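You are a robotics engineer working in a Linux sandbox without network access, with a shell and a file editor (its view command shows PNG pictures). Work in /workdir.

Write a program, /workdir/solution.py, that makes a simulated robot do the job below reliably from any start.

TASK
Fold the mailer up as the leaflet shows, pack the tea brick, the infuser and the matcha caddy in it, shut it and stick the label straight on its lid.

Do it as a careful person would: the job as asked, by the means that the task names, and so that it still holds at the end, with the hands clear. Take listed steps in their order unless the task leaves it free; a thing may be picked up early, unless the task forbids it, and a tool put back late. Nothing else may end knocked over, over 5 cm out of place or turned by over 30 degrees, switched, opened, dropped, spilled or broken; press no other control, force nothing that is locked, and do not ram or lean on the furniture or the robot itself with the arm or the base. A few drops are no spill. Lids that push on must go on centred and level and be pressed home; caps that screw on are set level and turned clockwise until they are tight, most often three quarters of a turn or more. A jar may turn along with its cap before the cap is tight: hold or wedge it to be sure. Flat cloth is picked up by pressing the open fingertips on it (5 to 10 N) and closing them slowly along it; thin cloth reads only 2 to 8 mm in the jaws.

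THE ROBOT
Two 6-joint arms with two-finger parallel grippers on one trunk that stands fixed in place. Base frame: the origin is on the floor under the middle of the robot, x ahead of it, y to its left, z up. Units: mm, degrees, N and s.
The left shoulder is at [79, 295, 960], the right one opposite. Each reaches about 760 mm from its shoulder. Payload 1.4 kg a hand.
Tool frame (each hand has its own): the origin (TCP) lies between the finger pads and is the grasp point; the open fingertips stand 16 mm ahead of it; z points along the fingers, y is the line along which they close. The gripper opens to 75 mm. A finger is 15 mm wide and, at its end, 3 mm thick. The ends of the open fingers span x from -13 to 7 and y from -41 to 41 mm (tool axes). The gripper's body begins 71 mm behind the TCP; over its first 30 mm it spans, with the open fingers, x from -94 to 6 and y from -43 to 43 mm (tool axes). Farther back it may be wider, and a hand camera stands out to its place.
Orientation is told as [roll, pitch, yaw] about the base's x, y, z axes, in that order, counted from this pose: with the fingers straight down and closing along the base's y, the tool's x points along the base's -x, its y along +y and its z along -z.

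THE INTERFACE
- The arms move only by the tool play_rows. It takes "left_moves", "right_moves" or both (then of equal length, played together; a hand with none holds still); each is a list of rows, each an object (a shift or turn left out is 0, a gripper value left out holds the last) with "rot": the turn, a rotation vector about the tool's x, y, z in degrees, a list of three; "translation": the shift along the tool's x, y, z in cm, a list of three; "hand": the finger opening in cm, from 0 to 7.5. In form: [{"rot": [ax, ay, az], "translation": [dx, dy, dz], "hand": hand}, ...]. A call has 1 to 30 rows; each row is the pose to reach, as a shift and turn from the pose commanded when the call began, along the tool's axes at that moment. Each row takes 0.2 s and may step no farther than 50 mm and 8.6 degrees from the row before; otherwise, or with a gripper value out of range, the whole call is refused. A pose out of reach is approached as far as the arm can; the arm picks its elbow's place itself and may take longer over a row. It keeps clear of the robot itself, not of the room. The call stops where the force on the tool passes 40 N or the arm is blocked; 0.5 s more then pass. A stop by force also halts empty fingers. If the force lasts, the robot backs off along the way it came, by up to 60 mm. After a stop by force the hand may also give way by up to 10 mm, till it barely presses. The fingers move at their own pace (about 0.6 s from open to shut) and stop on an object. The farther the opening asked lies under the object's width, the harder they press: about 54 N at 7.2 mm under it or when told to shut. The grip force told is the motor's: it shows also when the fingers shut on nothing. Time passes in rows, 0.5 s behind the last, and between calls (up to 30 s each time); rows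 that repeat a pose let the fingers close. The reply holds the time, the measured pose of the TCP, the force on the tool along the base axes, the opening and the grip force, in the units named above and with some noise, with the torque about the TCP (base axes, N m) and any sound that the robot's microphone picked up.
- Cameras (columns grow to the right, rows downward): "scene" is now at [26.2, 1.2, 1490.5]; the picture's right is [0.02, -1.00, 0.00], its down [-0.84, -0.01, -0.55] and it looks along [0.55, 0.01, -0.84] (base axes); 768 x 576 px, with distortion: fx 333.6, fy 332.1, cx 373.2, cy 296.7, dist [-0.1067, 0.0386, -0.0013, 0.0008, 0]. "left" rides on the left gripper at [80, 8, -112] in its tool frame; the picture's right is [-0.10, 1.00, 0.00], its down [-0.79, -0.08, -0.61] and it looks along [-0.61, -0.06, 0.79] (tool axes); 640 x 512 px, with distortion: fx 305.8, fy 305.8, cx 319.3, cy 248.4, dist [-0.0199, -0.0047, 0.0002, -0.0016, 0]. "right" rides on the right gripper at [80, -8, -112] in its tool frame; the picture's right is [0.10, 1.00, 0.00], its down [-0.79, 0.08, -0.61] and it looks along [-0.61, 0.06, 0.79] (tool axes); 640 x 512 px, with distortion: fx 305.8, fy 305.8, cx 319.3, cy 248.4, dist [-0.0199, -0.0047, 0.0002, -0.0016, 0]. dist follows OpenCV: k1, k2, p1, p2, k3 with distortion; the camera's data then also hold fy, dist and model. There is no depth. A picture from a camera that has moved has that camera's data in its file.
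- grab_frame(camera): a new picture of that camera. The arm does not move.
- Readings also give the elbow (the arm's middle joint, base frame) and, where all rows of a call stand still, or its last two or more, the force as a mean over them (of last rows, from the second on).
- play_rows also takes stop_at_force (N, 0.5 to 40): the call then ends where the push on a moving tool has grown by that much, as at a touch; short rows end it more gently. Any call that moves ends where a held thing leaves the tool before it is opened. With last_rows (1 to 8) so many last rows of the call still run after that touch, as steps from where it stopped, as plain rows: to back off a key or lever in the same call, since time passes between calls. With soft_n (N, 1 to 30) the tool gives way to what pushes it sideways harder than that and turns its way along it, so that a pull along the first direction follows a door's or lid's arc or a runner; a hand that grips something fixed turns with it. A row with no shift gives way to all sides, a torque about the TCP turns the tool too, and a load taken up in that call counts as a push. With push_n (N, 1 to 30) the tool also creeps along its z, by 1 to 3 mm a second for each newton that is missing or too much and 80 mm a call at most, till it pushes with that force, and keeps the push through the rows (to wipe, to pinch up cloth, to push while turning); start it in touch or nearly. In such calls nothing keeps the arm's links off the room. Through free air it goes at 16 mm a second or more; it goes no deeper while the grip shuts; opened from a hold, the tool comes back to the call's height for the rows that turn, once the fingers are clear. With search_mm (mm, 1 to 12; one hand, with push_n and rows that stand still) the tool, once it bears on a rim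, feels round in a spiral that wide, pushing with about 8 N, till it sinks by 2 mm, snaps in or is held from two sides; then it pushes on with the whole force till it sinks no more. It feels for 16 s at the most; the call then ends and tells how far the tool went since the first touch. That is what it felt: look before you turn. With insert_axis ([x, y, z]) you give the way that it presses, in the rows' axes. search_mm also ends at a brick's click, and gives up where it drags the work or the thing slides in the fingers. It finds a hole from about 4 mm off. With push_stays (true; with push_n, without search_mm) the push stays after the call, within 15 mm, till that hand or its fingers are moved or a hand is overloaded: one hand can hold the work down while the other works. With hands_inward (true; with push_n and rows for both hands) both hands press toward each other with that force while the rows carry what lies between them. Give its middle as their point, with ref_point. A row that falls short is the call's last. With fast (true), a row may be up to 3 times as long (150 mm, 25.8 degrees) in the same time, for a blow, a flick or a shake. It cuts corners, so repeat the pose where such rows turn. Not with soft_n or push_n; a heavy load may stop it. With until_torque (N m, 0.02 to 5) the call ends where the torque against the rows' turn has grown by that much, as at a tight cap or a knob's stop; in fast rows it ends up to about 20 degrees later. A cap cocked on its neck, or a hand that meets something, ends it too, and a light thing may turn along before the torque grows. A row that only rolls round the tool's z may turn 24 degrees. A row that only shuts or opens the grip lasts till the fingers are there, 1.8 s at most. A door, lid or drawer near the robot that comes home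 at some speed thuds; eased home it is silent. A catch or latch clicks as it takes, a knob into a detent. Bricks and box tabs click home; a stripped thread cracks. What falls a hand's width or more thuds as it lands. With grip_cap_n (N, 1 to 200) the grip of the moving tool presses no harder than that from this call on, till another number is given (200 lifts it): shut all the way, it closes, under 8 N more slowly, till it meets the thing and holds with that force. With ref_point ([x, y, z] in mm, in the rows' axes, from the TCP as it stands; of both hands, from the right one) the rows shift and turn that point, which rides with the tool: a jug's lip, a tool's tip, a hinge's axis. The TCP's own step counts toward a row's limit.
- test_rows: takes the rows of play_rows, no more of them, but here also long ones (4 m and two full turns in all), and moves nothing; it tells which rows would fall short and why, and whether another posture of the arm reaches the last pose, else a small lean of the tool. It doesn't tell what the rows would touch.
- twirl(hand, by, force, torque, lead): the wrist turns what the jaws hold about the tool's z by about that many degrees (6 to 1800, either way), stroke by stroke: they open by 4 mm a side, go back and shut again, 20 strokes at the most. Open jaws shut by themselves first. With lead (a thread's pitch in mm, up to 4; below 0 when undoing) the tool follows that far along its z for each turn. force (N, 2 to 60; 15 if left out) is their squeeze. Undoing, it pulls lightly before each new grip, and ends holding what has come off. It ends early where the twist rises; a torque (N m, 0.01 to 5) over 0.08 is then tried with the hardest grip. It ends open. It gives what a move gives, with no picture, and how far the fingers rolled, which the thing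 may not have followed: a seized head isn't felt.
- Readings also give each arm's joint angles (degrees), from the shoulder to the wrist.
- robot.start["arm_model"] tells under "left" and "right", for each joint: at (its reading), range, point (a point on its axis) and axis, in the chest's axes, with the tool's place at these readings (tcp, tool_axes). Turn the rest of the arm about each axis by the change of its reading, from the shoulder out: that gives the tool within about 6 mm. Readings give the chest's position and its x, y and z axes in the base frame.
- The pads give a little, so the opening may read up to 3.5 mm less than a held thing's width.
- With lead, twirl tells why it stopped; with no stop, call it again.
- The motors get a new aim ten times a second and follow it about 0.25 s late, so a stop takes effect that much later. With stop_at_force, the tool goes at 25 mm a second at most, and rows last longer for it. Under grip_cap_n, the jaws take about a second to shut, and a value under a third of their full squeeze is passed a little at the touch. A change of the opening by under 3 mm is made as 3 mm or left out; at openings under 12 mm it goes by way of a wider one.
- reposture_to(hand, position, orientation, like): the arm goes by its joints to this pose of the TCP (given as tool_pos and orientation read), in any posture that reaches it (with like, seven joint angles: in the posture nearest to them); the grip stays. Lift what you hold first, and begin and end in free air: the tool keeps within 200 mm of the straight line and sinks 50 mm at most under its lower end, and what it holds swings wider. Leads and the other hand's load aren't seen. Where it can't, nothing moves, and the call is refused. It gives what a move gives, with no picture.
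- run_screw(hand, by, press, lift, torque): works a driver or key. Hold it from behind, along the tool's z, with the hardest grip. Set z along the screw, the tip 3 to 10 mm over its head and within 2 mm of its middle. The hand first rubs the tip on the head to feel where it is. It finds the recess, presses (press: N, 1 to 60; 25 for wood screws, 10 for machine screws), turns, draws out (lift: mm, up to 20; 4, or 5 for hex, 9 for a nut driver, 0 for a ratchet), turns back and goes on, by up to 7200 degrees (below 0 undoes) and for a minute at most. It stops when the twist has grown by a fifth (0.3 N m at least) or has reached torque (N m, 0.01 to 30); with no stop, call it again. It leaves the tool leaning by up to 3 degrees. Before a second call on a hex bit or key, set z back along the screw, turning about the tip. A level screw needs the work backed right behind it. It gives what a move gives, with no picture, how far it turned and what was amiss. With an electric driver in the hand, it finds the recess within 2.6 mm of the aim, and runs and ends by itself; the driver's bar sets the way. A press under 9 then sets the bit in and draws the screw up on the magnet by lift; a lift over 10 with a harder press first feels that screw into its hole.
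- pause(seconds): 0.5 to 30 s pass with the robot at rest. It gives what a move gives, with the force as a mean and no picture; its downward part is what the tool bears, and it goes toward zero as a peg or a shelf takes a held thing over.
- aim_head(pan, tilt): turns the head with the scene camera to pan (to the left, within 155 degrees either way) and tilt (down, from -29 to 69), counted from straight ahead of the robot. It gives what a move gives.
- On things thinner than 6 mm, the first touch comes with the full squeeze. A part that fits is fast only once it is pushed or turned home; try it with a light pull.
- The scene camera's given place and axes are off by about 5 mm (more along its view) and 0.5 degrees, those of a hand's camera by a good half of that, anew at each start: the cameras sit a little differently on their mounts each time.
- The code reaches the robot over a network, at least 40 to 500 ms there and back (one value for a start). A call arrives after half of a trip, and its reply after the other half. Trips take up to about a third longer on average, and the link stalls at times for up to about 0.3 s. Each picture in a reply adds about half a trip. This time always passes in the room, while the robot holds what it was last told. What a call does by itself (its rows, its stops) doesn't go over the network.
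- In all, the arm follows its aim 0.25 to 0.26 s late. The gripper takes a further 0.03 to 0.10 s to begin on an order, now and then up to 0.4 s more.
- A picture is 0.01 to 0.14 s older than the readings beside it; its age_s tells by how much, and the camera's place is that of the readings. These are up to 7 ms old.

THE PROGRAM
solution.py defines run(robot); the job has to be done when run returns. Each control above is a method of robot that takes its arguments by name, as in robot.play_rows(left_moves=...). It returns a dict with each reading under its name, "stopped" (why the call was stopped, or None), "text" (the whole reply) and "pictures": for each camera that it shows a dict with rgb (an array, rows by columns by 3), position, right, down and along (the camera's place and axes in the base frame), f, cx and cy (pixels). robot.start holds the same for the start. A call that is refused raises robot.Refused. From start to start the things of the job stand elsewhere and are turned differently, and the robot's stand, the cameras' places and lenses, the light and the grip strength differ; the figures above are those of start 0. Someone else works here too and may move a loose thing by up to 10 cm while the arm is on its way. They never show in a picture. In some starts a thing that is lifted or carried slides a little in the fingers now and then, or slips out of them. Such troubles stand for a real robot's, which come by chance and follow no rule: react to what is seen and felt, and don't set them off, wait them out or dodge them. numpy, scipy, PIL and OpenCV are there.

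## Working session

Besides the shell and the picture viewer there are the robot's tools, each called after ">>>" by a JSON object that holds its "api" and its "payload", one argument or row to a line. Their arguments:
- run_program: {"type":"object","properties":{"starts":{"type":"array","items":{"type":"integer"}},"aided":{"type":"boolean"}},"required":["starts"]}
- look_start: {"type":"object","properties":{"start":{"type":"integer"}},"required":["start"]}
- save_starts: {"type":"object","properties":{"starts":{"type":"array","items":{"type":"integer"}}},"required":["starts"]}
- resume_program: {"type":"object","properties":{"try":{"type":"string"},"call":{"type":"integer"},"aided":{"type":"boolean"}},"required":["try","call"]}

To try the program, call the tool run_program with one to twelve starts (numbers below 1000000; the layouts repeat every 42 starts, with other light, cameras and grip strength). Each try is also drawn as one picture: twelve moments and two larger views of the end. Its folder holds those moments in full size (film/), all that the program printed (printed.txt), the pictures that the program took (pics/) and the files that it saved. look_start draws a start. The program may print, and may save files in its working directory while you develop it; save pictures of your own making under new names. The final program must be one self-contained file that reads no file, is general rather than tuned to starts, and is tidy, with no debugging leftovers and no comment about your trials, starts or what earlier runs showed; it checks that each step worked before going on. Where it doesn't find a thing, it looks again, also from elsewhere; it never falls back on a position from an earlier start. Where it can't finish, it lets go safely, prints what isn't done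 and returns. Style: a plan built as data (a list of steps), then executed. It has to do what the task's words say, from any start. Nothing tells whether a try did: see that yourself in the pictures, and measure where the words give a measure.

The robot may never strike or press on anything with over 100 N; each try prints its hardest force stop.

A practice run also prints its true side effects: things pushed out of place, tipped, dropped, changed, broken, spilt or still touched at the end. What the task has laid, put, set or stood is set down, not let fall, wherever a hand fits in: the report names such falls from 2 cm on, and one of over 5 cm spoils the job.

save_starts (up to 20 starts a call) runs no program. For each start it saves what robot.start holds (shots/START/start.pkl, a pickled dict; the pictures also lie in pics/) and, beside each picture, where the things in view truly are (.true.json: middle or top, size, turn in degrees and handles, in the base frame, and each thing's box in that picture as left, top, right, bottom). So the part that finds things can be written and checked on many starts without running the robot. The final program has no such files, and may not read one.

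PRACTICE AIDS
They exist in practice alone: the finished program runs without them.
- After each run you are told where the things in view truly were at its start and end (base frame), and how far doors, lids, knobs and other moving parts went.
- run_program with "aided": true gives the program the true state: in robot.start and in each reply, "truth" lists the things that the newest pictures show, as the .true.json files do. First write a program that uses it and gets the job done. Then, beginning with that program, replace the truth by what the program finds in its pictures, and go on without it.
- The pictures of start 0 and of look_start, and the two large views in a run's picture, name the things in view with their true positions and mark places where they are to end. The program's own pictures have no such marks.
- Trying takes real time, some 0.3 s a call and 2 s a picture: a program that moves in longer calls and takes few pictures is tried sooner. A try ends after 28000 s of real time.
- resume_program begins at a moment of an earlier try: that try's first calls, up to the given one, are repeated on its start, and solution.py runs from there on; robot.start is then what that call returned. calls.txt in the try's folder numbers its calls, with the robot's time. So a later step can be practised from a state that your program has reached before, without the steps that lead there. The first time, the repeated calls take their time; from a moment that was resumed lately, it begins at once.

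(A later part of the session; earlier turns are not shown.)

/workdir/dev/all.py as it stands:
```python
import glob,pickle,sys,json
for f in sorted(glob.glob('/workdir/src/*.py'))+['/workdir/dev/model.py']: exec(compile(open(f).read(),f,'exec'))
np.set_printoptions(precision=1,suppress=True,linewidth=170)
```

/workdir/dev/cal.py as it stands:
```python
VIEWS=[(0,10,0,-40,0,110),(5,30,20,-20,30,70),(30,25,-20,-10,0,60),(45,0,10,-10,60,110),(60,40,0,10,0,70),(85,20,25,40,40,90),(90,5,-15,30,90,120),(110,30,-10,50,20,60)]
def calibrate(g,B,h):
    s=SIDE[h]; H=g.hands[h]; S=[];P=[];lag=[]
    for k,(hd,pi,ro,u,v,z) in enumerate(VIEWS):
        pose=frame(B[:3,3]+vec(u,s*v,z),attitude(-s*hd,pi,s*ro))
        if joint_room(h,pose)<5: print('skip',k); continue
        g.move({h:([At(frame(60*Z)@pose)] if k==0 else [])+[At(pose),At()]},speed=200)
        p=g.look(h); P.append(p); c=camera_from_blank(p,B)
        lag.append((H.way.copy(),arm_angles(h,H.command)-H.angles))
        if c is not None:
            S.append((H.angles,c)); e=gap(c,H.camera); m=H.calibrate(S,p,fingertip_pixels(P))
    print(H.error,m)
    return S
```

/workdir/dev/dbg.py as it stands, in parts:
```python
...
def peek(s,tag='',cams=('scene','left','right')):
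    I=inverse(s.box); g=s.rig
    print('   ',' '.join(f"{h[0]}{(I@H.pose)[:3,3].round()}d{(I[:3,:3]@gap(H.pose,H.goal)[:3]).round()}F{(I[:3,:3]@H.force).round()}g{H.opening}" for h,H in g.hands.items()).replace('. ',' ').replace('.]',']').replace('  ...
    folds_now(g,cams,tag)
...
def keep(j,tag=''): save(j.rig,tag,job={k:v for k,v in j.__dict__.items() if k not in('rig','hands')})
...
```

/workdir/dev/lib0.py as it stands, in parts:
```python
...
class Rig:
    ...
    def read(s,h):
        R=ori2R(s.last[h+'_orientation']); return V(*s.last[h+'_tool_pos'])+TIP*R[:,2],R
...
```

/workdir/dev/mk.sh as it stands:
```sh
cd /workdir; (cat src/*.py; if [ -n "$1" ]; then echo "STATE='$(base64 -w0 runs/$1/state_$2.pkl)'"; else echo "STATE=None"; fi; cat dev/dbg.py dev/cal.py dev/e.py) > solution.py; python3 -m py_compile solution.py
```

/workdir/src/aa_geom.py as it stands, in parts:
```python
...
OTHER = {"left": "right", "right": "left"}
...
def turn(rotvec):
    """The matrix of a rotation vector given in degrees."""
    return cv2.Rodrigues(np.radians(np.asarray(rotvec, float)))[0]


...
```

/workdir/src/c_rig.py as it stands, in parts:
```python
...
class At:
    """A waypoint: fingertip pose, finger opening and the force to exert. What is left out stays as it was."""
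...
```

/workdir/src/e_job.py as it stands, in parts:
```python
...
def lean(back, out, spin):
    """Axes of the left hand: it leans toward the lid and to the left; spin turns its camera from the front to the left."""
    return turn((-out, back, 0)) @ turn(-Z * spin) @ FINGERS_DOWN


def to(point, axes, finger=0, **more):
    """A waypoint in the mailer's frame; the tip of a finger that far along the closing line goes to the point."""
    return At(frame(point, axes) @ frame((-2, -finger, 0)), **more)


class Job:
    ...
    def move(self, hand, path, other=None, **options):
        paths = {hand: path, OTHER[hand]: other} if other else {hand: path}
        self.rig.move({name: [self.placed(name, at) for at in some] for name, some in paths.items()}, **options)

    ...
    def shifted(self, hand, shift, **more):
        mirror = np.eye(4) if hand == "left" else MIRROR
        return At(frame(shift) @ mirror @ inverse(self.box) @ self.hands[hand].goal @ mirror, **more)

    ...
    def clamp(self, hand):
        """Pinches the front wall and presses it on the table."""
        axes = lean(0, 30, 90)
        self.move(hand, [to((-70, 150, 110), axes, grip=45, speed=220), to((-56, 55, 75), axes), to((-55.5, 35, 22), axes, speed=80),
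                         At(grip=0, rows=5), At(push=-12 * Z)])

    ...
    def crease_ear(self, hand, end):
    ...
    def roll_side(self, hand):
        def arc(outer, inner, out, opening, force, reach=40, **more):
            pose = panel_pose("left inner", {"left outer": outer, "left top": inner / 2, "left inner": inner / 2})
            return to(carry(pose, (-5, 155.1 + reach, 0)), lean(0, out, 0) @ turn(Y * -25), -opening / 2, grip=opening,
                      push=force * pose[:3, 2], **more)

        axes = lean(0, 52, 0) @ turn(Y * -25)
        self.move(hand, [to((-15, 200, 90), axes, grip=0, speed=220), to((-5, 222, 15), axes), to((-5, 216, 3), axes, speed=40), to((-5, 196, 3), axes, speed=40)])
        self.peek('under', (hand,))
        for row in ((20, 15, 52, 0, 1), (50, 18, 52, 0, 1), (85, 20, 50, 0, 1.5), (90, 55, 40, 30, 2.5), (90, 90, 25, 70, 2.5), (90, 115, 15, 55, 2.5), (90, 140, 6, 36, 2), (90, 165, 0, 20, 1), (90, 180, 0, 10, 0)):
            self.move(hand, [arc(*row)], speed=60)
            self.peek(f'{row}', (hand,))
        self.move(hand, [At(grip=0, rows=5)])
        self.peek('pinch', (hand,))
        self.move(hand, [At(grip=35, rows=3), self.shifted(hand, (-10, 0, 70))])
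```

```bash
cd /workdir && cat dev/fake.py dev/model.py dev/room.py dev/mont.py
```

```text
# offline: runs job methods on a perfect robot and prints least clearances
exec(open('/workdir/dev/all.py').read())
class Fake:
    class Refused(Exception): pass
    def __init__(s):
        s.p={h:frame((380,300*SIDE[h],890),lean(-25,10*SIDE[h],20*SIDE[h])) for h in HANDS}; s.g={h:75. for h in HANDS}; s.start=s.reply(); s.t=0; s.c={}
    def reply(s):
        r=dict(text='',stopped=None,t=0)
        for h in HANDS:
            r[h+'_tool_pos']=(s.p[h]@frame(-TIP*Z))[:3,3]; r[h+'_orientation']=Rotation.from_matrix(s.p[h][:3,:3]@FINGERS_DOWN).as_euler('xyz',degrees=True)
            r[h+'_opening']=68 if s.g[h]==40 else max(s.g[h],2.); r[h+'_ft_force']=(0,0,0)
        return r
WORST={}; WATCH=['lid','tuck','wing']; ROWS=[0]
def fake_play(g,rows,options):
    f=g.robot; n=len(next(iter(rows.values()))); ROWS[0]+=n+3
    import traceback; where=[x for x in traceback.extract_stack() if '/src/' in x.filename and x.name not in('move',)]
    where='>'.join(f'{x.name}:{x.lineno}' for x in where[-2:])
    for i in range(n):
        for h,some in rows.items(): f.p[h],f.g[h]=some[i].pose,some[i].grip
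        if i%2 and i<n-1: continue
        for h,some in rows.items():
            q=arm_angles(h,f.p[h]); st=np.degrees(arm_levers(h,q).T@some[i].push/JOINT_STIFFNESS); st/=max(1,np.abs(st).max()/13.5); f.c[h]=arm_chain(h,q+st)[0]
        for h in rows:
            for k,v in clear(h,f.c[h],f.g[h],J.box,None,(f.c.get(OTHER[h],f.p[OTHER[h]]),f.g[OTHER[h]])).items():
                if k in('plate','arm') and np.any(rows[h][i].push): key=(where,h[0],'cmd'+k); WORST[key]=min(WORST.get(key,99),v)
            for k,v in clear(h,f.p[h],f.g[h],J.box,J.folds or None,(f.p[OTHER[h]],f.g[OTHER[h]]),FEEDER[0]).items():
                if '/' in k and not any(w in k for w in WATCH): continue
                key=(where,h[0],k); WORST[key]=min(WORST.get(key,99),v)
    g.take(f.reply())
    for h,some in rows.items():
        H=g.hands[h]; H.aim=H.angles; H.grip=some[-1].grip; H.push=some[-1].push; H.command=f.p[h]
Rig.play=fake_play; Job.peek=lambda *a,**k:None; Job.locate=lambda s,*a,**k:s.park(); ERROR_MEAN[:]=0; FEEDER=[260]
Hand.goal=property(lambda s:J.rig.robot.p[s.name])
def trial(fn,poses,lim=8):
    global J
    for x,y,yaw in poses:
        J=Job(Rig(Fake())); J.box=frame((x,y,TABLE),turn(Z*yaw)); WORST.clear(); ROWS[0]=0; fn(J)
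        print((x,y,yaw),f'{ROWS[0]/5:.0f}s',' | '.join(f'{w} {h} {k}={v:.0f}' for (w,h,k),v in WORST.items() if v<lim))
from scipy.spatial import ConvexHull
import itertools
def boxpts(x,y,z): return np.array(list(itertools.product(x,y,z)),float)
def cyl(c,ax,r,l0,l1,n=12):
    ax=unit(ax); a=unit(np.cross(ax,(0.3,0.5,0.81))); b=np.cross(ax,a); t=np.arange(n)*360/n
    ring=r*(np.outer(cos(t),a)+np.outer(sin(t),b)); return np.vstack([c+ring+l*ax for l in (l0,l1)])
FING=np.vstack([boxpts((-2,6),(0,2.5),(0,)),boxpts((-13,7),(0,4),(-10,)),boxpts((-76,3),(0,22),(-70,))])
def hand_parts(h,grip):
    s=SIDE[h]
    return dict(fa=FING+(0,grip/2,0),fb=(FING+(0,grip/2,0))*(1,-1,1),
      slide=boxpts((-86,3),(-max(grip/2+22,40),max(grip/2+22,40)),(-72,-84)),body=boxpts((-92,4),(-43,43),(-87,-110)),
      motor=cyl(vec(-44,0,0),Z,31,-110,-212),cam=boxpts((66,96),(8*s-14,8*s+14),(-122,-154)),stalk=np.vstack([boxpts((80,),(8*s-5,8*s+5),(-135,-145)),boxpts((-20,),(-5,5),(-135,-145))]))
def _samples(poly):
    poly=np.array(poly,float); e=along_edges([poly],4)[0]; lo,hi=poly.min(0),poly.max(0)
    G=np.stack(np.meshgrid(np.arange(lo[0]+3,hi[0],7),np.arange(lo[1]+3,hi[1],7)),-1).reshape(-1,2)
    G=G[[cv2.pointPolygonTest(np.float32(poly),tuple(map(float,g)),False)>0 for g in G]]
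    P=np.vstack([poly,e,G]); return np.c_[P,np.full(len(P),1.4)]
PSAMP={k:_samples(v[3]) for k,v in PANELS.items()}
import functools
@functools.lru_cache(None)
def hulls(h,grip):
    out={}
    for k,v in hand_parts(h,grip).items():
        c=ConvexHull(v); E=np.unique(np.round(c.equations,4),axis=0)
        pts=np.vstack([v]+[v[a]+np.outer((0.25,.5,.75),v[b]-v[a]) for s in c.simplices for a,b in ((s[0],s[1]),(s[1],s[2]),(s[0],s[2])) if np.linalg.norm(v[a]-v[b])>35])
        out[k]=(E,np.unique(np.round(pts,1),axis=0))
    return out
def to_hand(h,grip,pose,pts):
    L=carry(inverse(pose),pts); return {k:(L@E[:,:3].T+E[:,3]).max(1).min() for k,(E,_) in hulls(h,round(grip)).items()}
def arm_spheres(h,pose):
    q=arm_angles(h,pose); _,(sh,el,cu,wr,mo)=arm_chain(h,q)
    S=[(cu,48),(wr,33),(wr+0.8*(mo-wr),38),((cu+wr)/2+0.5*(mo-wr),35)]+[(cu+t*(el-cu),38) for t in (.2,.4,.6,.8,1)]
    return np.array([s[0] for s in S]),np.array([s[1] for s in S])
def box_sd(P,lo,hi):
    d=np.maximum(vec(*lo)-P,P-vec(*hi)); return np.linalg.norm(np.maximum(d,0),axis=1)+np.minimum(d.max(1),0)
def clear(h,pose,grip,B,folds=None,other=None,feeder=250):
    """world pose; returns dict of clearances"""
    H=hulls(h,round(grip)); body=carry(pose,np.vstack([p for k,(E,p) in H.items() if k[0]!='f'])); C,r=arm_spheres(h,pose); o={}
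    q=arm_angles(h,pose); m=np.minimum(q-JOINT_LOW,JOINT_HIGH-q); o['J%d'%(m.argmin()+1)]=m.min()
    o['table']=min(body[:,2].min(),(C[:,2]-r).min())-TABLE
    P=np.vstack([body,C[:4]]); R=np.r_[np.zeros(len(body)),r[:4]]
    o['plate']=(box_sd(P,(-200,-400,800),(165,400,862))-R).min()-9
    y=B[1,3]; o['feeder']=(box_sd(P,(260,y-feeder-170,700),(620,y-feeder,817))-R).min()
    o['tray']=(box_sd(P,(220,y+245,700),(660,y+520,770))-R).min()
    if folds is not None:
        for k in PANELS:
            d=to_hand(h,grip,pose,carry(B@panel_pose(k,folds),PSAMP[k])); p=min(d,key=d.get); o[k+'/'+p]=d[p]-1.4
    if other is not None:
        op,og=other; oh=OTHER[h]; C2,r2=arm_spheres(oh,op)
        d=[(np.linalg.norm(C[:,None]-C2,axis=2)-r[:,None]-r2).min()]
        for (a,ag,ap),(b,bg,bp,c,rr) in (((h,grip,pose),(oh,og,op,C2,r2)),((oh,og,op),(h,grip,pose,C,r))):
            A=carry(ap,np.vstack([p for E,p in hulls(a,round(ag)).values()]))
            d.append(min(to_hand(b,bg,bp,A).values())); d.append((np.linalg.norm(A[:,None]-c,axis=2)-rr).min())
        o['arm']=min(d)
    return o
def brief(o,lim=10): return ' '.join(f'{k}={v:.0f}' for k,v in sorted(o.items(),key=lambda t:t[1]) if v<lim)
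def world(h,B,pose):
    M=np.eye(4) if h=='left' else MIRROR
    return B@M@pose@M
def worst(h,pose,grip,boxes,folds=None,skip=(),feeder=260,other=None):
    w=(99,'')
    for x,y,yaw in boxes:
        B=frame((x,y,TABLE),turn(Z*yaw))
        o=clear(h,world(h,B,pose),grip,B,folds,other and (world(OTHER[h],B,other[0]),other[1]),feeder=feeder); folds=None
        o={k:v for k,v in o.items() if not k.startswith(skip)}
        k=min(o,key=o.get); w=min(w,(round(o[k]),f'{k}@{y}'))
    return w
def touch(pose,grip,name,folds,h='left'):
    d=to_hand(h,grip,pose,carry(panel_pose(name,folds),PSAMP[name])); p=min(d,key=d.get); return d[p]-1.4,p
def sweep(path,name,folds,boxes,holder=None,by=None,n=6):
    """follows a left-hand path in the box frame, pushing one crease along"""
    f=dict(folds); f.setdefault(name,0); last=path[0].after(At(None,0,0))
    for at in path:
        at=at.after(last); w=(99,''); part=''
        for k in range(n):
            p=between(last.pose,at.pose,(k+1)/n)
            while f[name]<185 and (t:=touch(p,at.grip,by or name,f))[0]<0: f[name]+=2; part=t[1]
            if k%2:
                for h in HANDS: w=min(w,(*worst(h,p,at.grip,boxes[h],f if h=='left' else None,skip=((by or name)+'/f',),other=None if holder is None else (holder,0),feeder=250 if h=="left" else 320),h[0]))
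        print(at.pose[:3,3].round(),f[name],part,w); last=at
exec(open('/workdir/dev/all.py').read())
def things(k):
    T={}
    for f in glob.glob(f'/workdir/shots/{k}/pics/*.true.json'): T.update({t['name']:t for t in json.load(open(f))['things']})
    return T
def rect(t):
    a,b=t['size'][:2]; return carry(frame(t['centre'],turn(Z*t['yaw'])),[(a/2,b/2,0),(-a/2,b/2,0),(-a/2,-b/2,0),(a/2,-b/2,0)])[:,:2]
if __name__=='__main__':
  for k in range(20):
    T=things(k); m=T.get('mailer'); o=[]
    for n in ('order tray','label feeder'):
        if n in T: r=rect(T[n]); o.append(f"{n[-4:]} x{r[:,0].min():.0f}..{r[:,0].max():.0f} y{r[:,1].min():.0f}..{r[:,1].max():.0f} yaw{T[n]['yaw']+90:.0f}")
    rs=[np.float32(rect(T[n])) for n in ('order tray','label feeder') if n in T]
    P=along_edges([BLANK],8)[0]
    ok=[y for y in range(-200,201,5) if all(cv2.pointPolygonTest(r,(float(p[0]+410),float(p[1]+y)),True)<-5 for r in rs for p in P)]
    print(k,m and (m['centre'][:2],m['yaw']+90),' | '.join(o),'free',ok[:1],ok[-1:])
import sys
from PIL import Image, ImageDraw
# usage: mont.py cols width [crop=l,t,r,b] files...
cols=int(sys.argv[1]); w=int(sys.argv[2]); fs=sys.argv[3:]; crop=None
if fs[0].startswith('crop='): crop=tuple(map(int,fs[0][5:].split(','))); fs=fs[1:]
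ims=[]
for f in fs:
    a=Image.open(f).convert('RGB')
    if a.size==(640,512): a=a.rotate(180).crop((0,100,640,512))
    elif crop: a=a.crop(crop)
    a=a.resize((w,int(a.size[1]*w/a.size[0])),Image.LANCZOS); ImageDraw.Draw(a).text((3,3),f.split('/')[-1][:-4],fill=(255,255,0)); ims.append(a)
h=max(a.size[1] for a in ims)
im=Image.new('RGB',(cols*w,h*((len(ims)+cols-1)//cols)))
for i,a in enumerate(ims): im.paste(a,((i%cols)*w,(i//cols)*h))
im.save('/tmp/a.png')
```

```bash
cd /workdir && cat dev/all.py; python3 dev/room.py; ls runs | tail -5; ls runs/039_start1 runs/039_start1/film; sh dev/l
```

```text
import glob,pickle,sys,json
for f in sorted(glob.glob('/workdir/src/*.py'))+['/workdir/dev/model.py']: exec(compile(open(f).read(),f,'exec'))
np.set_printoptions(precision=1,suppress=True,linewidth=170)
0 ([475.0, 54.0], -7.0) tray x354..630 y264..444 yaw7 free [-200] [50]
1 ([392.0, -33.0], 1.0) tray x328..612 y251..447 yaw11 | eder x437..559 y-403..-279 yaw-2 free [-65] [35]
2 ([456.0, -72.0], -17.0) tray x349..639 y195..407 yaw195 | eder x495..629 y-443..-307 yaw-8 free [-170] [-20]
3 ([284.0, -55.0], 19.0)  free [-200] [200]
4 ([442.0, -27.0], -5.0) tray x400..676 y235..415 yaw-7 | eder x402..566 y-411..-247 yaw32 free [-60] [45]
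5 ([302.0, 72.0], -30.0) tray x245..533 y270..474 yaw-13 free [-200] [65]
6 ([332.0, 151.0], -6.0)  free [-200] [200]
7 ([458.0, 55.0], -21.0) tray x387..659 y337..509 yaw-5 free [-200] [140]
8 ([405.0, 65.0], 15.0) tray x369..641 y350..522 yaw185 | eder x423..569 y-285..-137 yaw16 free [-200] [135]
9 ([401.0, 38.0], 3.0)  free [-200] [200]
10 ([396.0, -19.0], -14.0) tray x356..520 y240..508 yaw267 | eder x355..513 y-394..-236 yaw25 free [-25] [30]
11 ([457.0, 84.0], -11.0) tray x339..637 y305..541 yaw158 free [-200] [140]
12 ([367.0, 49.0], 28.0)  free [-200] [200]
13 ([327.0, 62.0], -13.0)  free [-200] [200]
14 ([350.0, -131.0], 1.0) tray x220..518 y137..413 yaw37 free [-200] [-40]
15 ([384.0, 51.0], -3.0) tray x352..650 y262..540 yaw-38 | eder x370..522 y-334..-180 yaw-20 free [-200] [125]
16 ([342.0, 9.0], -18.0) tray x259..541 y212..404 yaw10 free [-200] [10]
17 ([326.0, -70.0], 7.0)  free [-200] [200]
18 ([313.0, 32.0], 8.0)  free [-200] [200]
19 ([311.0, -13.0], -4.0)  free [-200] [200]
035_start1
036_start1
037_start1
038_start1
039_start1
runs/039_start1:
calls.txt
film
film.png
log.txt
pics
printed.txt
solution.py

runs/039_start1/film:
00_110s.png
01_116s.png
02_123s.png
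03_129s.png
04_136s.png
05_146s.png
06_146s.png
07_156s.png
08_167s.png
09_177s.png
10_186s.png
11_190s.png
== runs/039_start1
   NOTE 112 ["left hand out of reach, approached as far as the arm can: row 16 (row 16: the arm would meet the robot's body; short by 8.0 mm and 1.0 degrees)"]
Traceback (most recent call last):
  File "solution.py", line 546, in move
    self.rig.move({name: [self.placed(name, at) for at in some] for name, some in paths.items()}, **options)
    ~~~~~~~~~~~~~^^^^^^^^^^^^^^^^^^^^^^^^^^^^^^^^^^^^^^^^^^^^^^^^^^^^^^^^^^^^^^^^^^^^^^^^^^^^^^^^^^^^^^^^^^^
  File "solution.py", line 469, in move
    self.play({name: some[first:first + 30] for name, some in rows.items()}, options)
    ~~~~~~~~~^^^^^^^^^^^^^^^^^^^^^^^^^^^^^^^^^^^^^^^^^^^^^^^^^^^^^^^^^^^^^^^^^^^^^^^^
  File "solution.py", line 500, in play
    raise Trouble(self.reply["stopped"] or [l for l in self.reply["text"].split("\n") if "out of reach" in l][0])
<run_path>.Trouble: left hand out of reach, approached as far as the arm can: row 16 (row 16: the arm would meet the robot's body; short by 8.0 mm and 1.0 degrees)
```

View /workdir/start0/pics/000_scene.png

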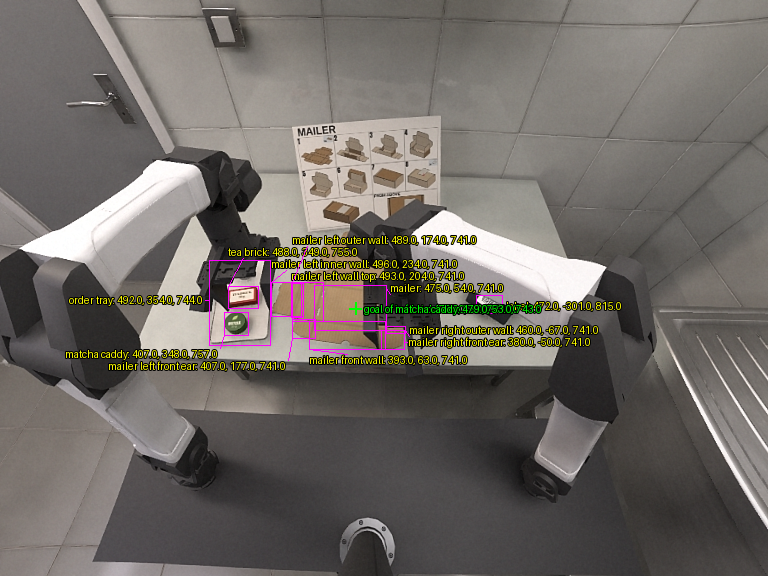

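View /workdir/runs/039_start1/film.png

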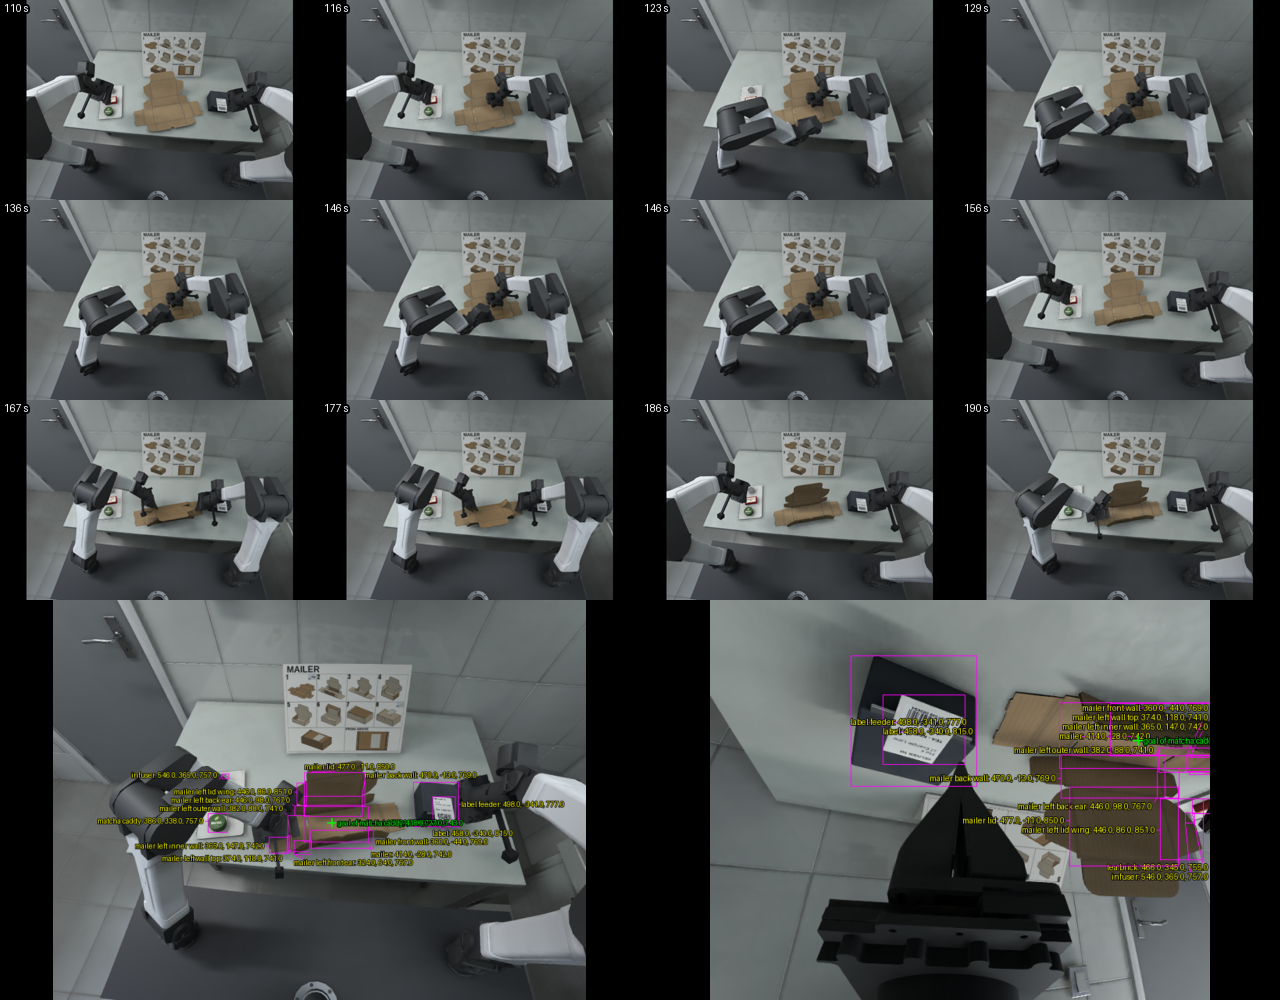

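```bash
cd /workdir && cat > dev/e.py <<'E'
def go(j):
    j.clamp('right'); j.peek('clamp',('right',)); keep(j,'clamp'); j.crease_ear('left',1); keep(j,'back ear'); j.crease_ear('left',-1); keep(j,'ears')
    j.peek()
E
sh dev/mk.sh 038_start1 111
```

```text
(no output)
```

>>> {"api": "resume_program", "payload": {
  "try": "038_start1",
  "call": 111,
  "aided": true
}}

```text
start 1: the program ran to its end; ended at 226 s after 31 calls; force stops 0; side effects: to box front is still touched; picture: runs/040_start1/film.png
truly, at the start (base frame, mm): mailer middle [392.0, -33.0, 741.0], turned -89.0 degrees; tea brick middle [466.0, 345.0, 755.0], turned -75.0 degrees; mailer inside top [396.0, -33.0, 743.0], turned -89.0 degrees; infuser middle [546.0, 365.0, 757.0], turned -79.0 degrees; matcha caddy middle [386.0, 338.0, 757.0], turned -79.0 degrees; label middle [458.0, -340.0, 815.0], turned -92.0 degrees; label feeder middle [498.0, -341.0, 777.0], turned -92.0 degrees; mailer right inner wall middle [396.0, -215.0, 741.0], turned to 0.0 degrees (shut 90.0, open 0.0); mailer right wall top middle [395.0, -185.0, 741.0], turned to 0.0 degrees (shut 90.0, open 0.0); order tray middle [470.0, 349.0, 744.0], turned -79.0 degrees; mailer right front ear middle [313.0, -149.0, 741.0], turned to -0.0 degrees (shut 90.0, open 0.0); mailer right outer wall middle [395.0, -154.0, 741.0], turned to -0.0 degrees (shut 90.0, open 0.0); mailer right back ear middle [476.0, -146.0, 741.0], turned to 0.0 degrees (shut 90.0, open 0.0); mailer front wall middle [309.0, -35.0, 741.0], turned to 0.0 degrees (shut 90.0, open 0.0)
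truly, at the end (base frame, mm): mailer middle [413.0, -28.0, 742.0], turned -74.0 degrees; tea brick middle [466.0, 345.0, 755.0], turned -75.0 degrees; mailer inside top [417.0, -27.0, 743.0], turned -74.0 degrees; matcha caddy middle [386.0, 338.0, 757.0], turned -79.0 degrees; label middle [458.0, -340.0, 815.0], turned -92.0 degrees; mailer front wall middle [360.0, -44.0, 769.0], turned to 90.0 degrees (shut 90.0, open 0.0); mailer right front ear middle [386.0, -154.0, 768.0], turned to -13.3 degrees (shut 90.0, open 0.0); mailer left front ear middle [358.0, 51.0, 768.0], turned to 85.9 degrees (shut 90.0, open 0.0); mailer left back ear middle [422.0, 69.0, 771.0], turned to 87.7 degrees (shut 90.0, open 0.0); mailer left lid wing middle [450.0, 88.0, 851.0], turned to 11.6 degrees (shut 90.0, open 0.0); mailer right outer wall middle [447.0, -145.0, 742.0], turned to 0.1 degrees (shut 90.0, open 0.0); mailer left outer wall middle [380.0, 88.0, 742.0], turned to 0.0 degrees (shut 90.0, open 0.0); mailer left wall top middle [371.0, 118.0, 742.0], turned to 0.2 degrees (shut 90.0, open 0.0); mailer back wall middle [471.0, -12.0, 769.0], turned to 81.0 degrees (shut 90.0, open 0.0); mailer right wall top middle [455.0, -174.0, 742.0], turned to -0.7 degrees (shut 90.0, open 0.0); mailer lid middle [482.0, -9.0, 849.0], turned to 1.1 degrees (shut 90.0, open 0.0)
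truly, parts that move: mailer right inner wall turns from 90 (shut) to 0 (open) degrees: 0 at the start, 0 to 0.7 on the way, 0.7 at the end; mailer right wall top turns from 90 (shut) to 0 (open) degrees: 0 at the start, -0.8 to 0 on the way, -0.7 at the end; mailer right front ear turns from 90 (shut) to 0 (open) degrees: -0 at the start, -13.3 to -0 on the way, -13.3 at the end; mailer right outer wall turns from 90 (shut) to 0 (open) degrees: -0 at the start, -0 to 0.2 on the way, 0.1 at the end; mailer right back ear turns from 90 (shut) to 0 (open) degrees: 0 at the start, -15.3 to 0 on the way, -15.3 at the end; mailer front wall turns from 90 (shut) to 0 (open) degrees: 0 at the start, 0 to 90.1 on the way, 90 at the end; mailer left inner wall turns from 90 (shut) to 0 (open) degrees: 0 at the start, 0 to 0 on the way, 0 at the end; mailer left lid wing turns from 90 (shut) to 0 (open) degrees: 11.6 at the start, 11.6 to 11.6 on the way, 11.6 at the end
```

```bash
cd /workdir && sh dev/l
```

```text
== runs/040_start1
    l[ 56 326 151]d[-2 1 1]F[ 2 -0 0]g0.0 r[-58 -35 20]d[-2 -2 -3]F[ 2 -1 15]g2.2
113 clamp f=90 b=88 lfe=-13 rfe=-13 rbe=-15 (413, -28, 742, 16, 0)
SAVED 113 clamp t=193 real=12
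    l[ 49 130 15]d[-8 3 -1]F[ 4 0 -2]g0.0 r[-58 -35 20]d[-2 -2 -3]F[ 3 -1 15]g2.2
116 (0, 38, 16, (-10, 48, 10)) f=90 b=88 lfe=-13 lbe=12 lw=12 rfe=-13 (413, -28, 742, 16, 0)
    l[ 25 118 17]d[-3 1 -1]F[ 2 0 -1]g0.0 r[-58 -35 20]d[-2 -2 -3]F[ 2 -1 15]g2.2
118 (45, 40, 17, (-27, 48, 35)) f=90 b=88 lfe=-13 lbe=45 lw=12 rfe=-13 (413, -28, 742, 16, 0)
    l[18 88 20]d[ 2 -1 0]F[0 2 0]g0.0 r[-58 -35 20]d[-2 -2 -3]F[ 1 -1 15]g2.2
120 (90, 40, 18, (-35, 42, 60)) f=90 b=86 lfe=-13 lbe=100 lw=12 rfe=-13 (413, -28, 742, 16, 0)
    l[27 67 20]d[3 0 1]F[-2 6 3]g0.0 r[-58 -35 20]d[-2 -2 -3]F[ 2 -0 14]g2.2
122 (125, 38, 18, (-35, 40, 75)) f=90 b=85 lfe=-13 lbe=136 lw=12 rfe=-13 (413, -28, 742, 16, 0)
    l[37 58 21]d[3 0 2]F[-0 3 1]g0.0 r[-58 -35 20]d[-2 -2 -3]F[ 2 -1 14]g2.2
124 (145, 38, 18, (-35, 38, 80)) f=90 b=81 lfe=-13 lbe=152 lw=12 rfe=-13 (413, -28, 742, 16, 0)
    l[-19 82 82]d[1 0 1]F[ 1 -1 -5]g0.0 r[-58 -35 20]d[-2 -2 -3]F[ 2 -1 15]g2.2
126 away f=90 b=81 lfe=-13 lbe=88 lw=12 rfe=-13 (413, -28, 742, 16, 0)
SAVED 126 back ear t=210 real=59
    l[-52 126 18]d[ 4 -1 1]F[-2 2 3]g0.0 r[-58 -35 20]d[-2 -2 -3]F[ 2 -0 14]g2.2
129 (0, 38, 16, (-20, 42, 90)) f=90 b=81 lfe=10 lbe=88 rfe=-13 (413, -28, 742, 16, 0)
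    l[-29 118 18]d[-1 1 -2]F[-4 2 2]g0.0 r[-58 -35 20]d[-2 -2 -3]F[ 1 0 14]g2.2
131 (45, 40, 18, (-20, 42, 90)) f=90 b=81 lfe=53 lbe=88 rfe=-13 (413, -28, 742, 16, 0)
    l[-18 89 21]d[-3 0 -1]F[-2 3 -1]g0.0 r[-58 -35 20]d[-2 -2 -3]F[ 1 -2 14]g2.2
133 (90, 40, 20, (-15, 38, 75)) f=90 b=81 lfe=103 lbe=88 lw=12 rfe=-13 (413, -28, 742, 16, 0)
    l[-27 69 21]d[-5 -1 0]F[-3 5 2]g0.0 r[-58 -35 20]d[-2 -2 -3]F[ 1 -1 15]g2.2
135 (120, 38, 20, (-10, 30, 55)) f=90 b=81 lfe=128 lbe=88 lw=12 rfe=-13 (413, -28, 742, 16, 0)
    l[-33 61 20]d[-4 0 -1]F[-2 5 1]g0.0 r[-58 -35 20]d[-2 -2 -3]F[ 1 -1 14]g2.2
137 (138, 38, 20, (-8, 28, 45)) f=90 b=81 lfe=149 lbe=88 rfe=-13 (413, -28, 742, 16, 0)
    l[-13 81 82]d[ 0 -1 1]F[ 2 0 -4]g0.0 r[-58 -35 20]d[-2 -2 -3]F[ 1 -1 14]g2.2
139 away f=90 b=81 lfe=86 lbe=88 lw=12 rfe=-13 (413, -28, 742, 16, 0)
SAVED 139 ears t=226 real=103
    l[-13 81 82]d[ 0 -1 1]F[ 2 0 -4]g0.0 r[-58 -35 20]d[-2 -2 -3]F[ 1 -1 14]g2.2
142  f=90 b=81 lfe=86 lbe=88 lw=12 rfe=-13 (413, -28, 742, 16, 0)
```

```bash
cd /workdir && ls runs/040_start1/pics/*.png | tail -12; python3 dev/mont.py 2 640 crop=180,130,600,400 $(ls runs/040_start1/pics/*.png | tail -3) runs/040_start1/pics/$(ls runs/040_start1/pics | grep png | tail -11 | head -1)
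```

```text
runs/040_start1/pics/156_left.png
runs/040_start1/pics/158_left.png
runs/040_start1/pics/161_left.png
runs/040_start1/pics/164_left.png
runs/040_start1/pics/166_left.png
runs/040_start1/pics/168_left.png
runs/040_start1/pics/170_left.png
runs/040_start1/pics/172_left.png
runs/040_start1/pics/175_left.png
runs/040_start1/pics/176_scene.png
runs/040_start1/pics/177_left.png
runs/040_start1/pics/178_right.png
```

View /tmp/a.png

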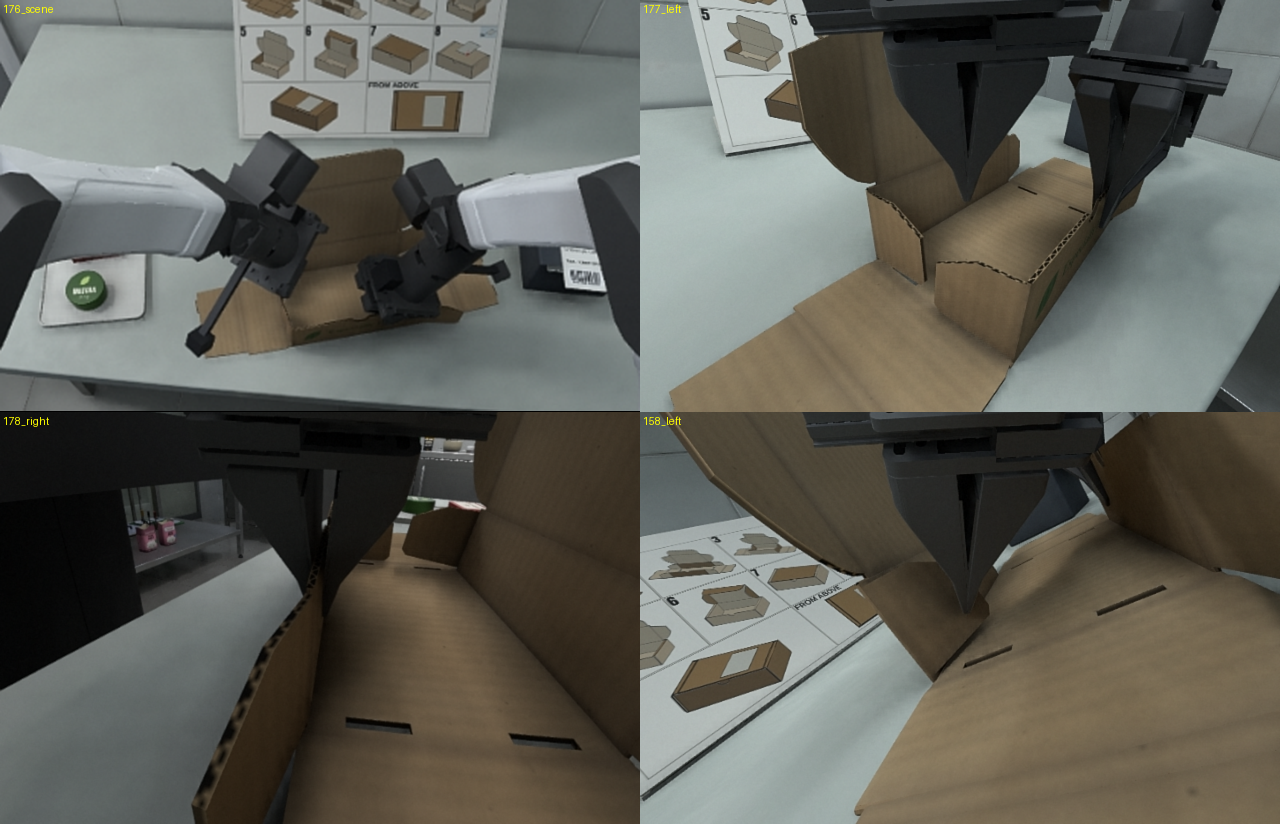

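```bash
cd /workdir && python3 - <<'E'
import re
s=open('src/e_job.py').read()
old=s[s.index("        axes = lean(0, 52, 0) @ turn(Y * -25)\n"):s.index("        self.peek('under'")]
new='''        axes, holder = lean(0, 48, 0) @ turn(Y * -25), OTHER[hand]
        self.move(hand, [to((-15, 200, 90), axes, grip=0, speed=220), to((-5, 226, 15), axes)])
        down = self.shifted(holder, (0, 0, 0))
        self.move(holder, [At(push=0), self.shifted(holder, (0, 0, 25))])
        self.peek('lifted', (hand,))
        self.move(hand, [to((-5, 216, 4), axes, speed=60), to((-5, 196, 4), axes, speed=60)])
        self.move(holder, [down, At(push=-12 * Z)], speed=60)
'''
s=s.replace(old,new).replace("(20, 15, 52, 0, 1), (50, 18, 52, 0, 1), (85, 20, 50, 0, 1.5)","(20, 15, 48, 0, 1), (50, 18, 48, 0, 1), (85, 20, 48, 0, 1.5)")
open('src/e_job.py','w').write(s)
E
cat > dev/e.py <<'E'
def go(j):
    j.roll_side('left'); j.peek(); keep(j,'side')
E
sh dev/mk.sh 040_start1 139
```

```text
(no output)
```

>>> {"api": "resume_program", "payload": {
  "try": "040_start1",
  "call": 139,
  "aided": true
}}

```text
start 1: the program ran to its end; ended at 251 s after 27 calls; force stops 0; side effects: to box front is still touched; to box left inner is still touched; picture: runs/041_start1/film.png
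truly, at the start (base frame, mm): mailer middle [392.0, -33.0, 741.0], turned -89.0 degrees; tea brick middle [466.0, 345.0, 755.0], turned -75.0 degrees; mailer inside top [396.0, -33.0, 743.0], turned -89.0 degrees; infuser middle [546.0, 365.0, 757.0], turned -79.0 degrees; matcha caddy middle [386.0, 338.0, 757.0], turned -79.0 degrees; label middle [458.0, -340.0, 815.0], turned -92.0 degrees; label feeder middle [498.0, -341.0, 777.0], turned -92.0 degrees; mailer right inner wall middle [396.0, -215.0, 741.0], turned to 0.0 degrees (shut 90.0, open 0.0); mailer right wall top middle [395.0, -185.0, 741.0], turned to 0.0 degrees (shut 90.0, open 0.0); order tray middle [470.0, 349.0, 744.0], turned -79.0 degrees; mailer right front ear middle [313.0, -149.0, 741.0], turned to -0.0 degrees (shut 90.0, open 0.0); mailer right outer wall middle [395.0, -154.0, 741.0], turned to -0.0 degrees (shut 90.0, open 0.0); mailer right back ear middle [476.0, -146.0, 741.0], turned to 0.0 degrees (shut 90.0, open 0.0); mailer front wall middle [309.0, -35.0, 741.0], turned to 0.0 degrees (shut 90.0, open 0.0)
truly, at the end (base frame, mm): mailer middle [410.0, -31.0, 742.0], turned -74.0 degrees; tea brick middle [466.0, 345.0, 755.0], turned -75.0 degrees; mailer inside top [414.0, -30.0, 743.0], turned -74.0 degrees; infuser middle [546.0, 365.0, 757.0], turned -79.0 degrees; label middle [458.0, -340.0, 815.0], turned -92.0 degrees; mailer left inner wall middle [389.0, 42.0, 772.0], turned to 62.6 degrees (shut 90.0, open 0.0); mailer left wall top middle [385.0, 56.0, 796.0], turned to 94.2 degrees (shut 90.0, open 0.0); mailer left outer wall middle [384.0, 59.0, 769.0], turned to 88.8 degrees (shut 90.0, open 0.0); mailer front wall middle [357.0, -46.0, 769.0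], turned to 90.9 degrees (shut 90.0, open 0.0); mailer left back ear middle [417.0, 65.0, 770.0], turned to 89.5 degrees (shut 90.0, open 0.0); mailer left front ear middle [355.0, 47.0, 767.0], turned to 89.4 degrees (shut 90.0, open 0.0); mailer right front ear middle [383.0, -157.0, 768.0], turned to -13.3 degrees (shut 90.0, open 0.0); mailer back wall middle [465.0, -15.0, 769.0], turned to 85.0 degrees (shut 90.0, open 0.0); mailer right outer wall middle [443.0, -147.0, 742.0], turned to 0.1 degrees (shut 90.0, open 0.0); mailer left lid wing middle [442.0, 84.0, 851.0], turned to 9.5 degrees (shut 90.0, open 0.0); mailer lid middle [473.0, -13.0, 850.0], turned to -0.6 degrees (shut 90.0, open 0.0)
truly, parts that move: mailer right inner wall turns from 90 (shut) to 0 (open) degrees: 0 at the start, 0 to 0.7 on the way, 0.7 at the end; mailer right wall top turns from 90 (shut) to 0 (open) degrees: 0 at the start, -0.8 to 0 on the way, -0.7 at the end; mailer right front ear turns from 90 (shut) to 0 (open) degrees: -0 at the start, -13.3 to -0 on the way, -13.3 at the end; mailer right outer wall turns from 90 (shut) to 0 (open) degrees: -0 at the start, -0 to 0.2 on the way, 0.1 at the end; mailer right back ear turns from 90 (shut) to 0 (open) degrees: 0 at the start, -15.3 to 0 on the way, -15.2 at the end; mailer front wall turns from 90 (shut) to 0 (open) degrees: 0 at the start, 0 to 91.4 on the way, 90.9 at the end; mailer left inner wall turns from 90 (shut) to 0 (open) degrees: 0 at the start, 0 to 67.2 on the way, 62.6 at the end; mailer left lid wing turns from 90 (shut) to 0 (open) degrees: 11.6 at the start, 9.5 to 11.6 on the way, 9.5 at the end
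```

```bash
cd /workdir && sh dev/l; python3 dev/mont.py 4 400 $(ls runs/041_start1/pics/*left.png | tail -13 | head -12)
```

```text
== runs/041_start1
    l[ -4 224 16]d[-1 -3 0]F[-1 -1 2]g0.0 r[-59 -35 45]d[-4 -1 -3]F[ 1 -1 -2]g2.2
142 lifted f=79 b=81 lfe=86 rfe=-13 rbe=-15 (409, -30, 753, 16, 12)
    l[ -3 198  3]d[-0 1 -2]F[-1 3 3]g0.0 r[-61 -37 20]d[-6 -4 -3]F[-2 -1 14]g2.2
145 under f=91 b=81 lfe=86 lbe=88 lo=4 rfe=-13 (410, -31, 742, 16, 0)
    l[ -3 186 46]d[-0 1 0]F[-1 1 -6]g0.0 r[-61 -37 20]d[-6 -4 -3]F[-3 -2 14]g2.2
147 (20, 15, 48, 0, 1) f=91 b=81 lfe=86 lbe=88 lo=19 lt=9 li=8 rfe=-13 (410, -31, 742, 16, 1)
    l[ -1 149 87]d[ 2 -0 0]F[ 0 2 -6]g0.0 r[-61 -37 20]d[-6 -4 -3]F[-3 -1 15]g2.2
149 (50, 18, 48, 0, 1) f=91 b=81 lfe=87 lbe=88 lo=49 lt=9 li=8 lw=12 rfe=-13 (410, -31, 742, 16, 0)
    l[-4 92 98]d[-1 3 -4]F[-1 4 1]g0.0 r[-61 -37 20]d[-6 -4 -3]F[-2 -0 14]g2.2
151 (85, 20, 48, 0, 1.5) f=91 b=81 lfe=89 lbe=88 lo=85 lt=7 li=6 lw=12 rfe=-13 (410, -31, 742, 16, 0)
    l[-5 67 80]d[-2 -3 3]F[-3 5 5]g29.9 r[-61 -37 20]d[-6 -4 -3]F[-2 -0 14]g2.2
153 (90, 55, 40, 30, 2.5) f=91 b=81 lfe=90 lbe=90 lo=90 lt=37 li=11 lw=12 rfe=-13 (410, -31, 741, 16, 0)
    l[-3 50 79]d[ -0 -30 31]F[-6 6 16]g69.4 r[-61 -37 19]d[-6 -4 -4]F[-2 -0 14]g2.2
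155 (90, 90, 25, 70, 2.5) f=91 b=82 lfe=90 lbe=90 lo=90 lt=66 li=11 lw=12 rfe=-13 (410, -31, 741, 16, 0)
    l[-2 52 67]d[ 2 -25 29]F[-5 5 16]g54.7 r[-61 -37 19]d[-6 -4 -4]F[-3 0 14]g2.2
157 (90, 115, 15, 55, 2.5) f=91 b=83 lfe=90 lbe=90 lo=90 lt=80 li=13 lw=12 rfe=-13 (410, -31, 741, 16, 0)
    l[-0 59 58]d[ 3 -19 30]F[-8 4 17]g35.5 r[-61 -37 19]d[-6 -4 -4]F[-3 -1 14]g2.2
159 (90, 140, 6, 36, 2) f=91 b=84 lfe=90 lbe=90 lo=90 lt=91 li=17 lw=12 rfe=-13 (410, -31, 741, 16, 0)
    l[ 5 63 32]d[ 8 -21 12]F[-2 2 3]g19.4 r[-61 -37 20]d[-6 -4 -3]F[-2 -2 14]g2.2
161 (90, 165, 0, 20, 1) f=91 b=85 lfe=89 lbe=89 lo=89 lt=94 li=67 lw=11 rfe=-13 (410, -31, 741, 16, 0)
    l[ 5 66 29]d[ 9 -24 12]F[ 0 -4 2]g10.2 r[-61 -37 20]d[-6 -4 -3]F[-2 -1 15]g2.2
163 (90, 180, 0, 10, 0) f=91 b=85 lfe=90 lbe=90 lo=89 lt=94 li=67 lw=11 rfe=-13 (410, -31, 741, 16, 0)
    l[ 5 71 26]d[ 8 -19  9]F[ 1 -5 -0]g0.0 r[-61 -37 20]d[-6 -4 -3]F[-2 -0 14]g2.2
165 pinch f=91 b=85 lfe=90 lbe=90 lo=89 lt=95 li=66 lw=11 rfe=-13 (410, -31, 741, 16, 0)
   NOTE 166 ["left hand out of reach, approached as far as the arm can: row 1 (row 1: the arm can't take that pose from this posture; short by 0.0 mm and 4.0 degrees)"]
Traceback (most recent call last):
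  File "solution.py", line 546, in move
    self.rig.move({name: [self.placed(name, at) for at in some] for name, some in paths.items()}, **options)
    ~~~~~~~~~~~~~^^^^^^^^^^^^^^^^^^^^^^^^^^^^^^^^^^^^^^^^^^^^^^^^^^^^^^^^^^^^^^^^^^^^^^^^^^^^^^^^^^^^^^^^^^^
  File "solution.py", line 469, in move
    self.play({name: some[first:first + 30] for name, some in rows.items()}, options)
    ~~~~~~~~~^^^^^^^^^^^^^^^^^^^^^^^^^^^^^^^^^^^^^^^^^^^^^^^^^^^^^^^^^^^^^^^^^^^^^^^^
  File "solution.py", line 500, in play
    raise Trouble(self.reply["stopped"] or [l for l in self.reply["text"].split("\n") if "out of reach" in l][0])
<run_path>.Trouble: left hand out of reach, approached as far as the arm can: row 1 (row 1: the arm can't take that pose from this posture; short by 0.0 mm and 4.0 degrees)
```

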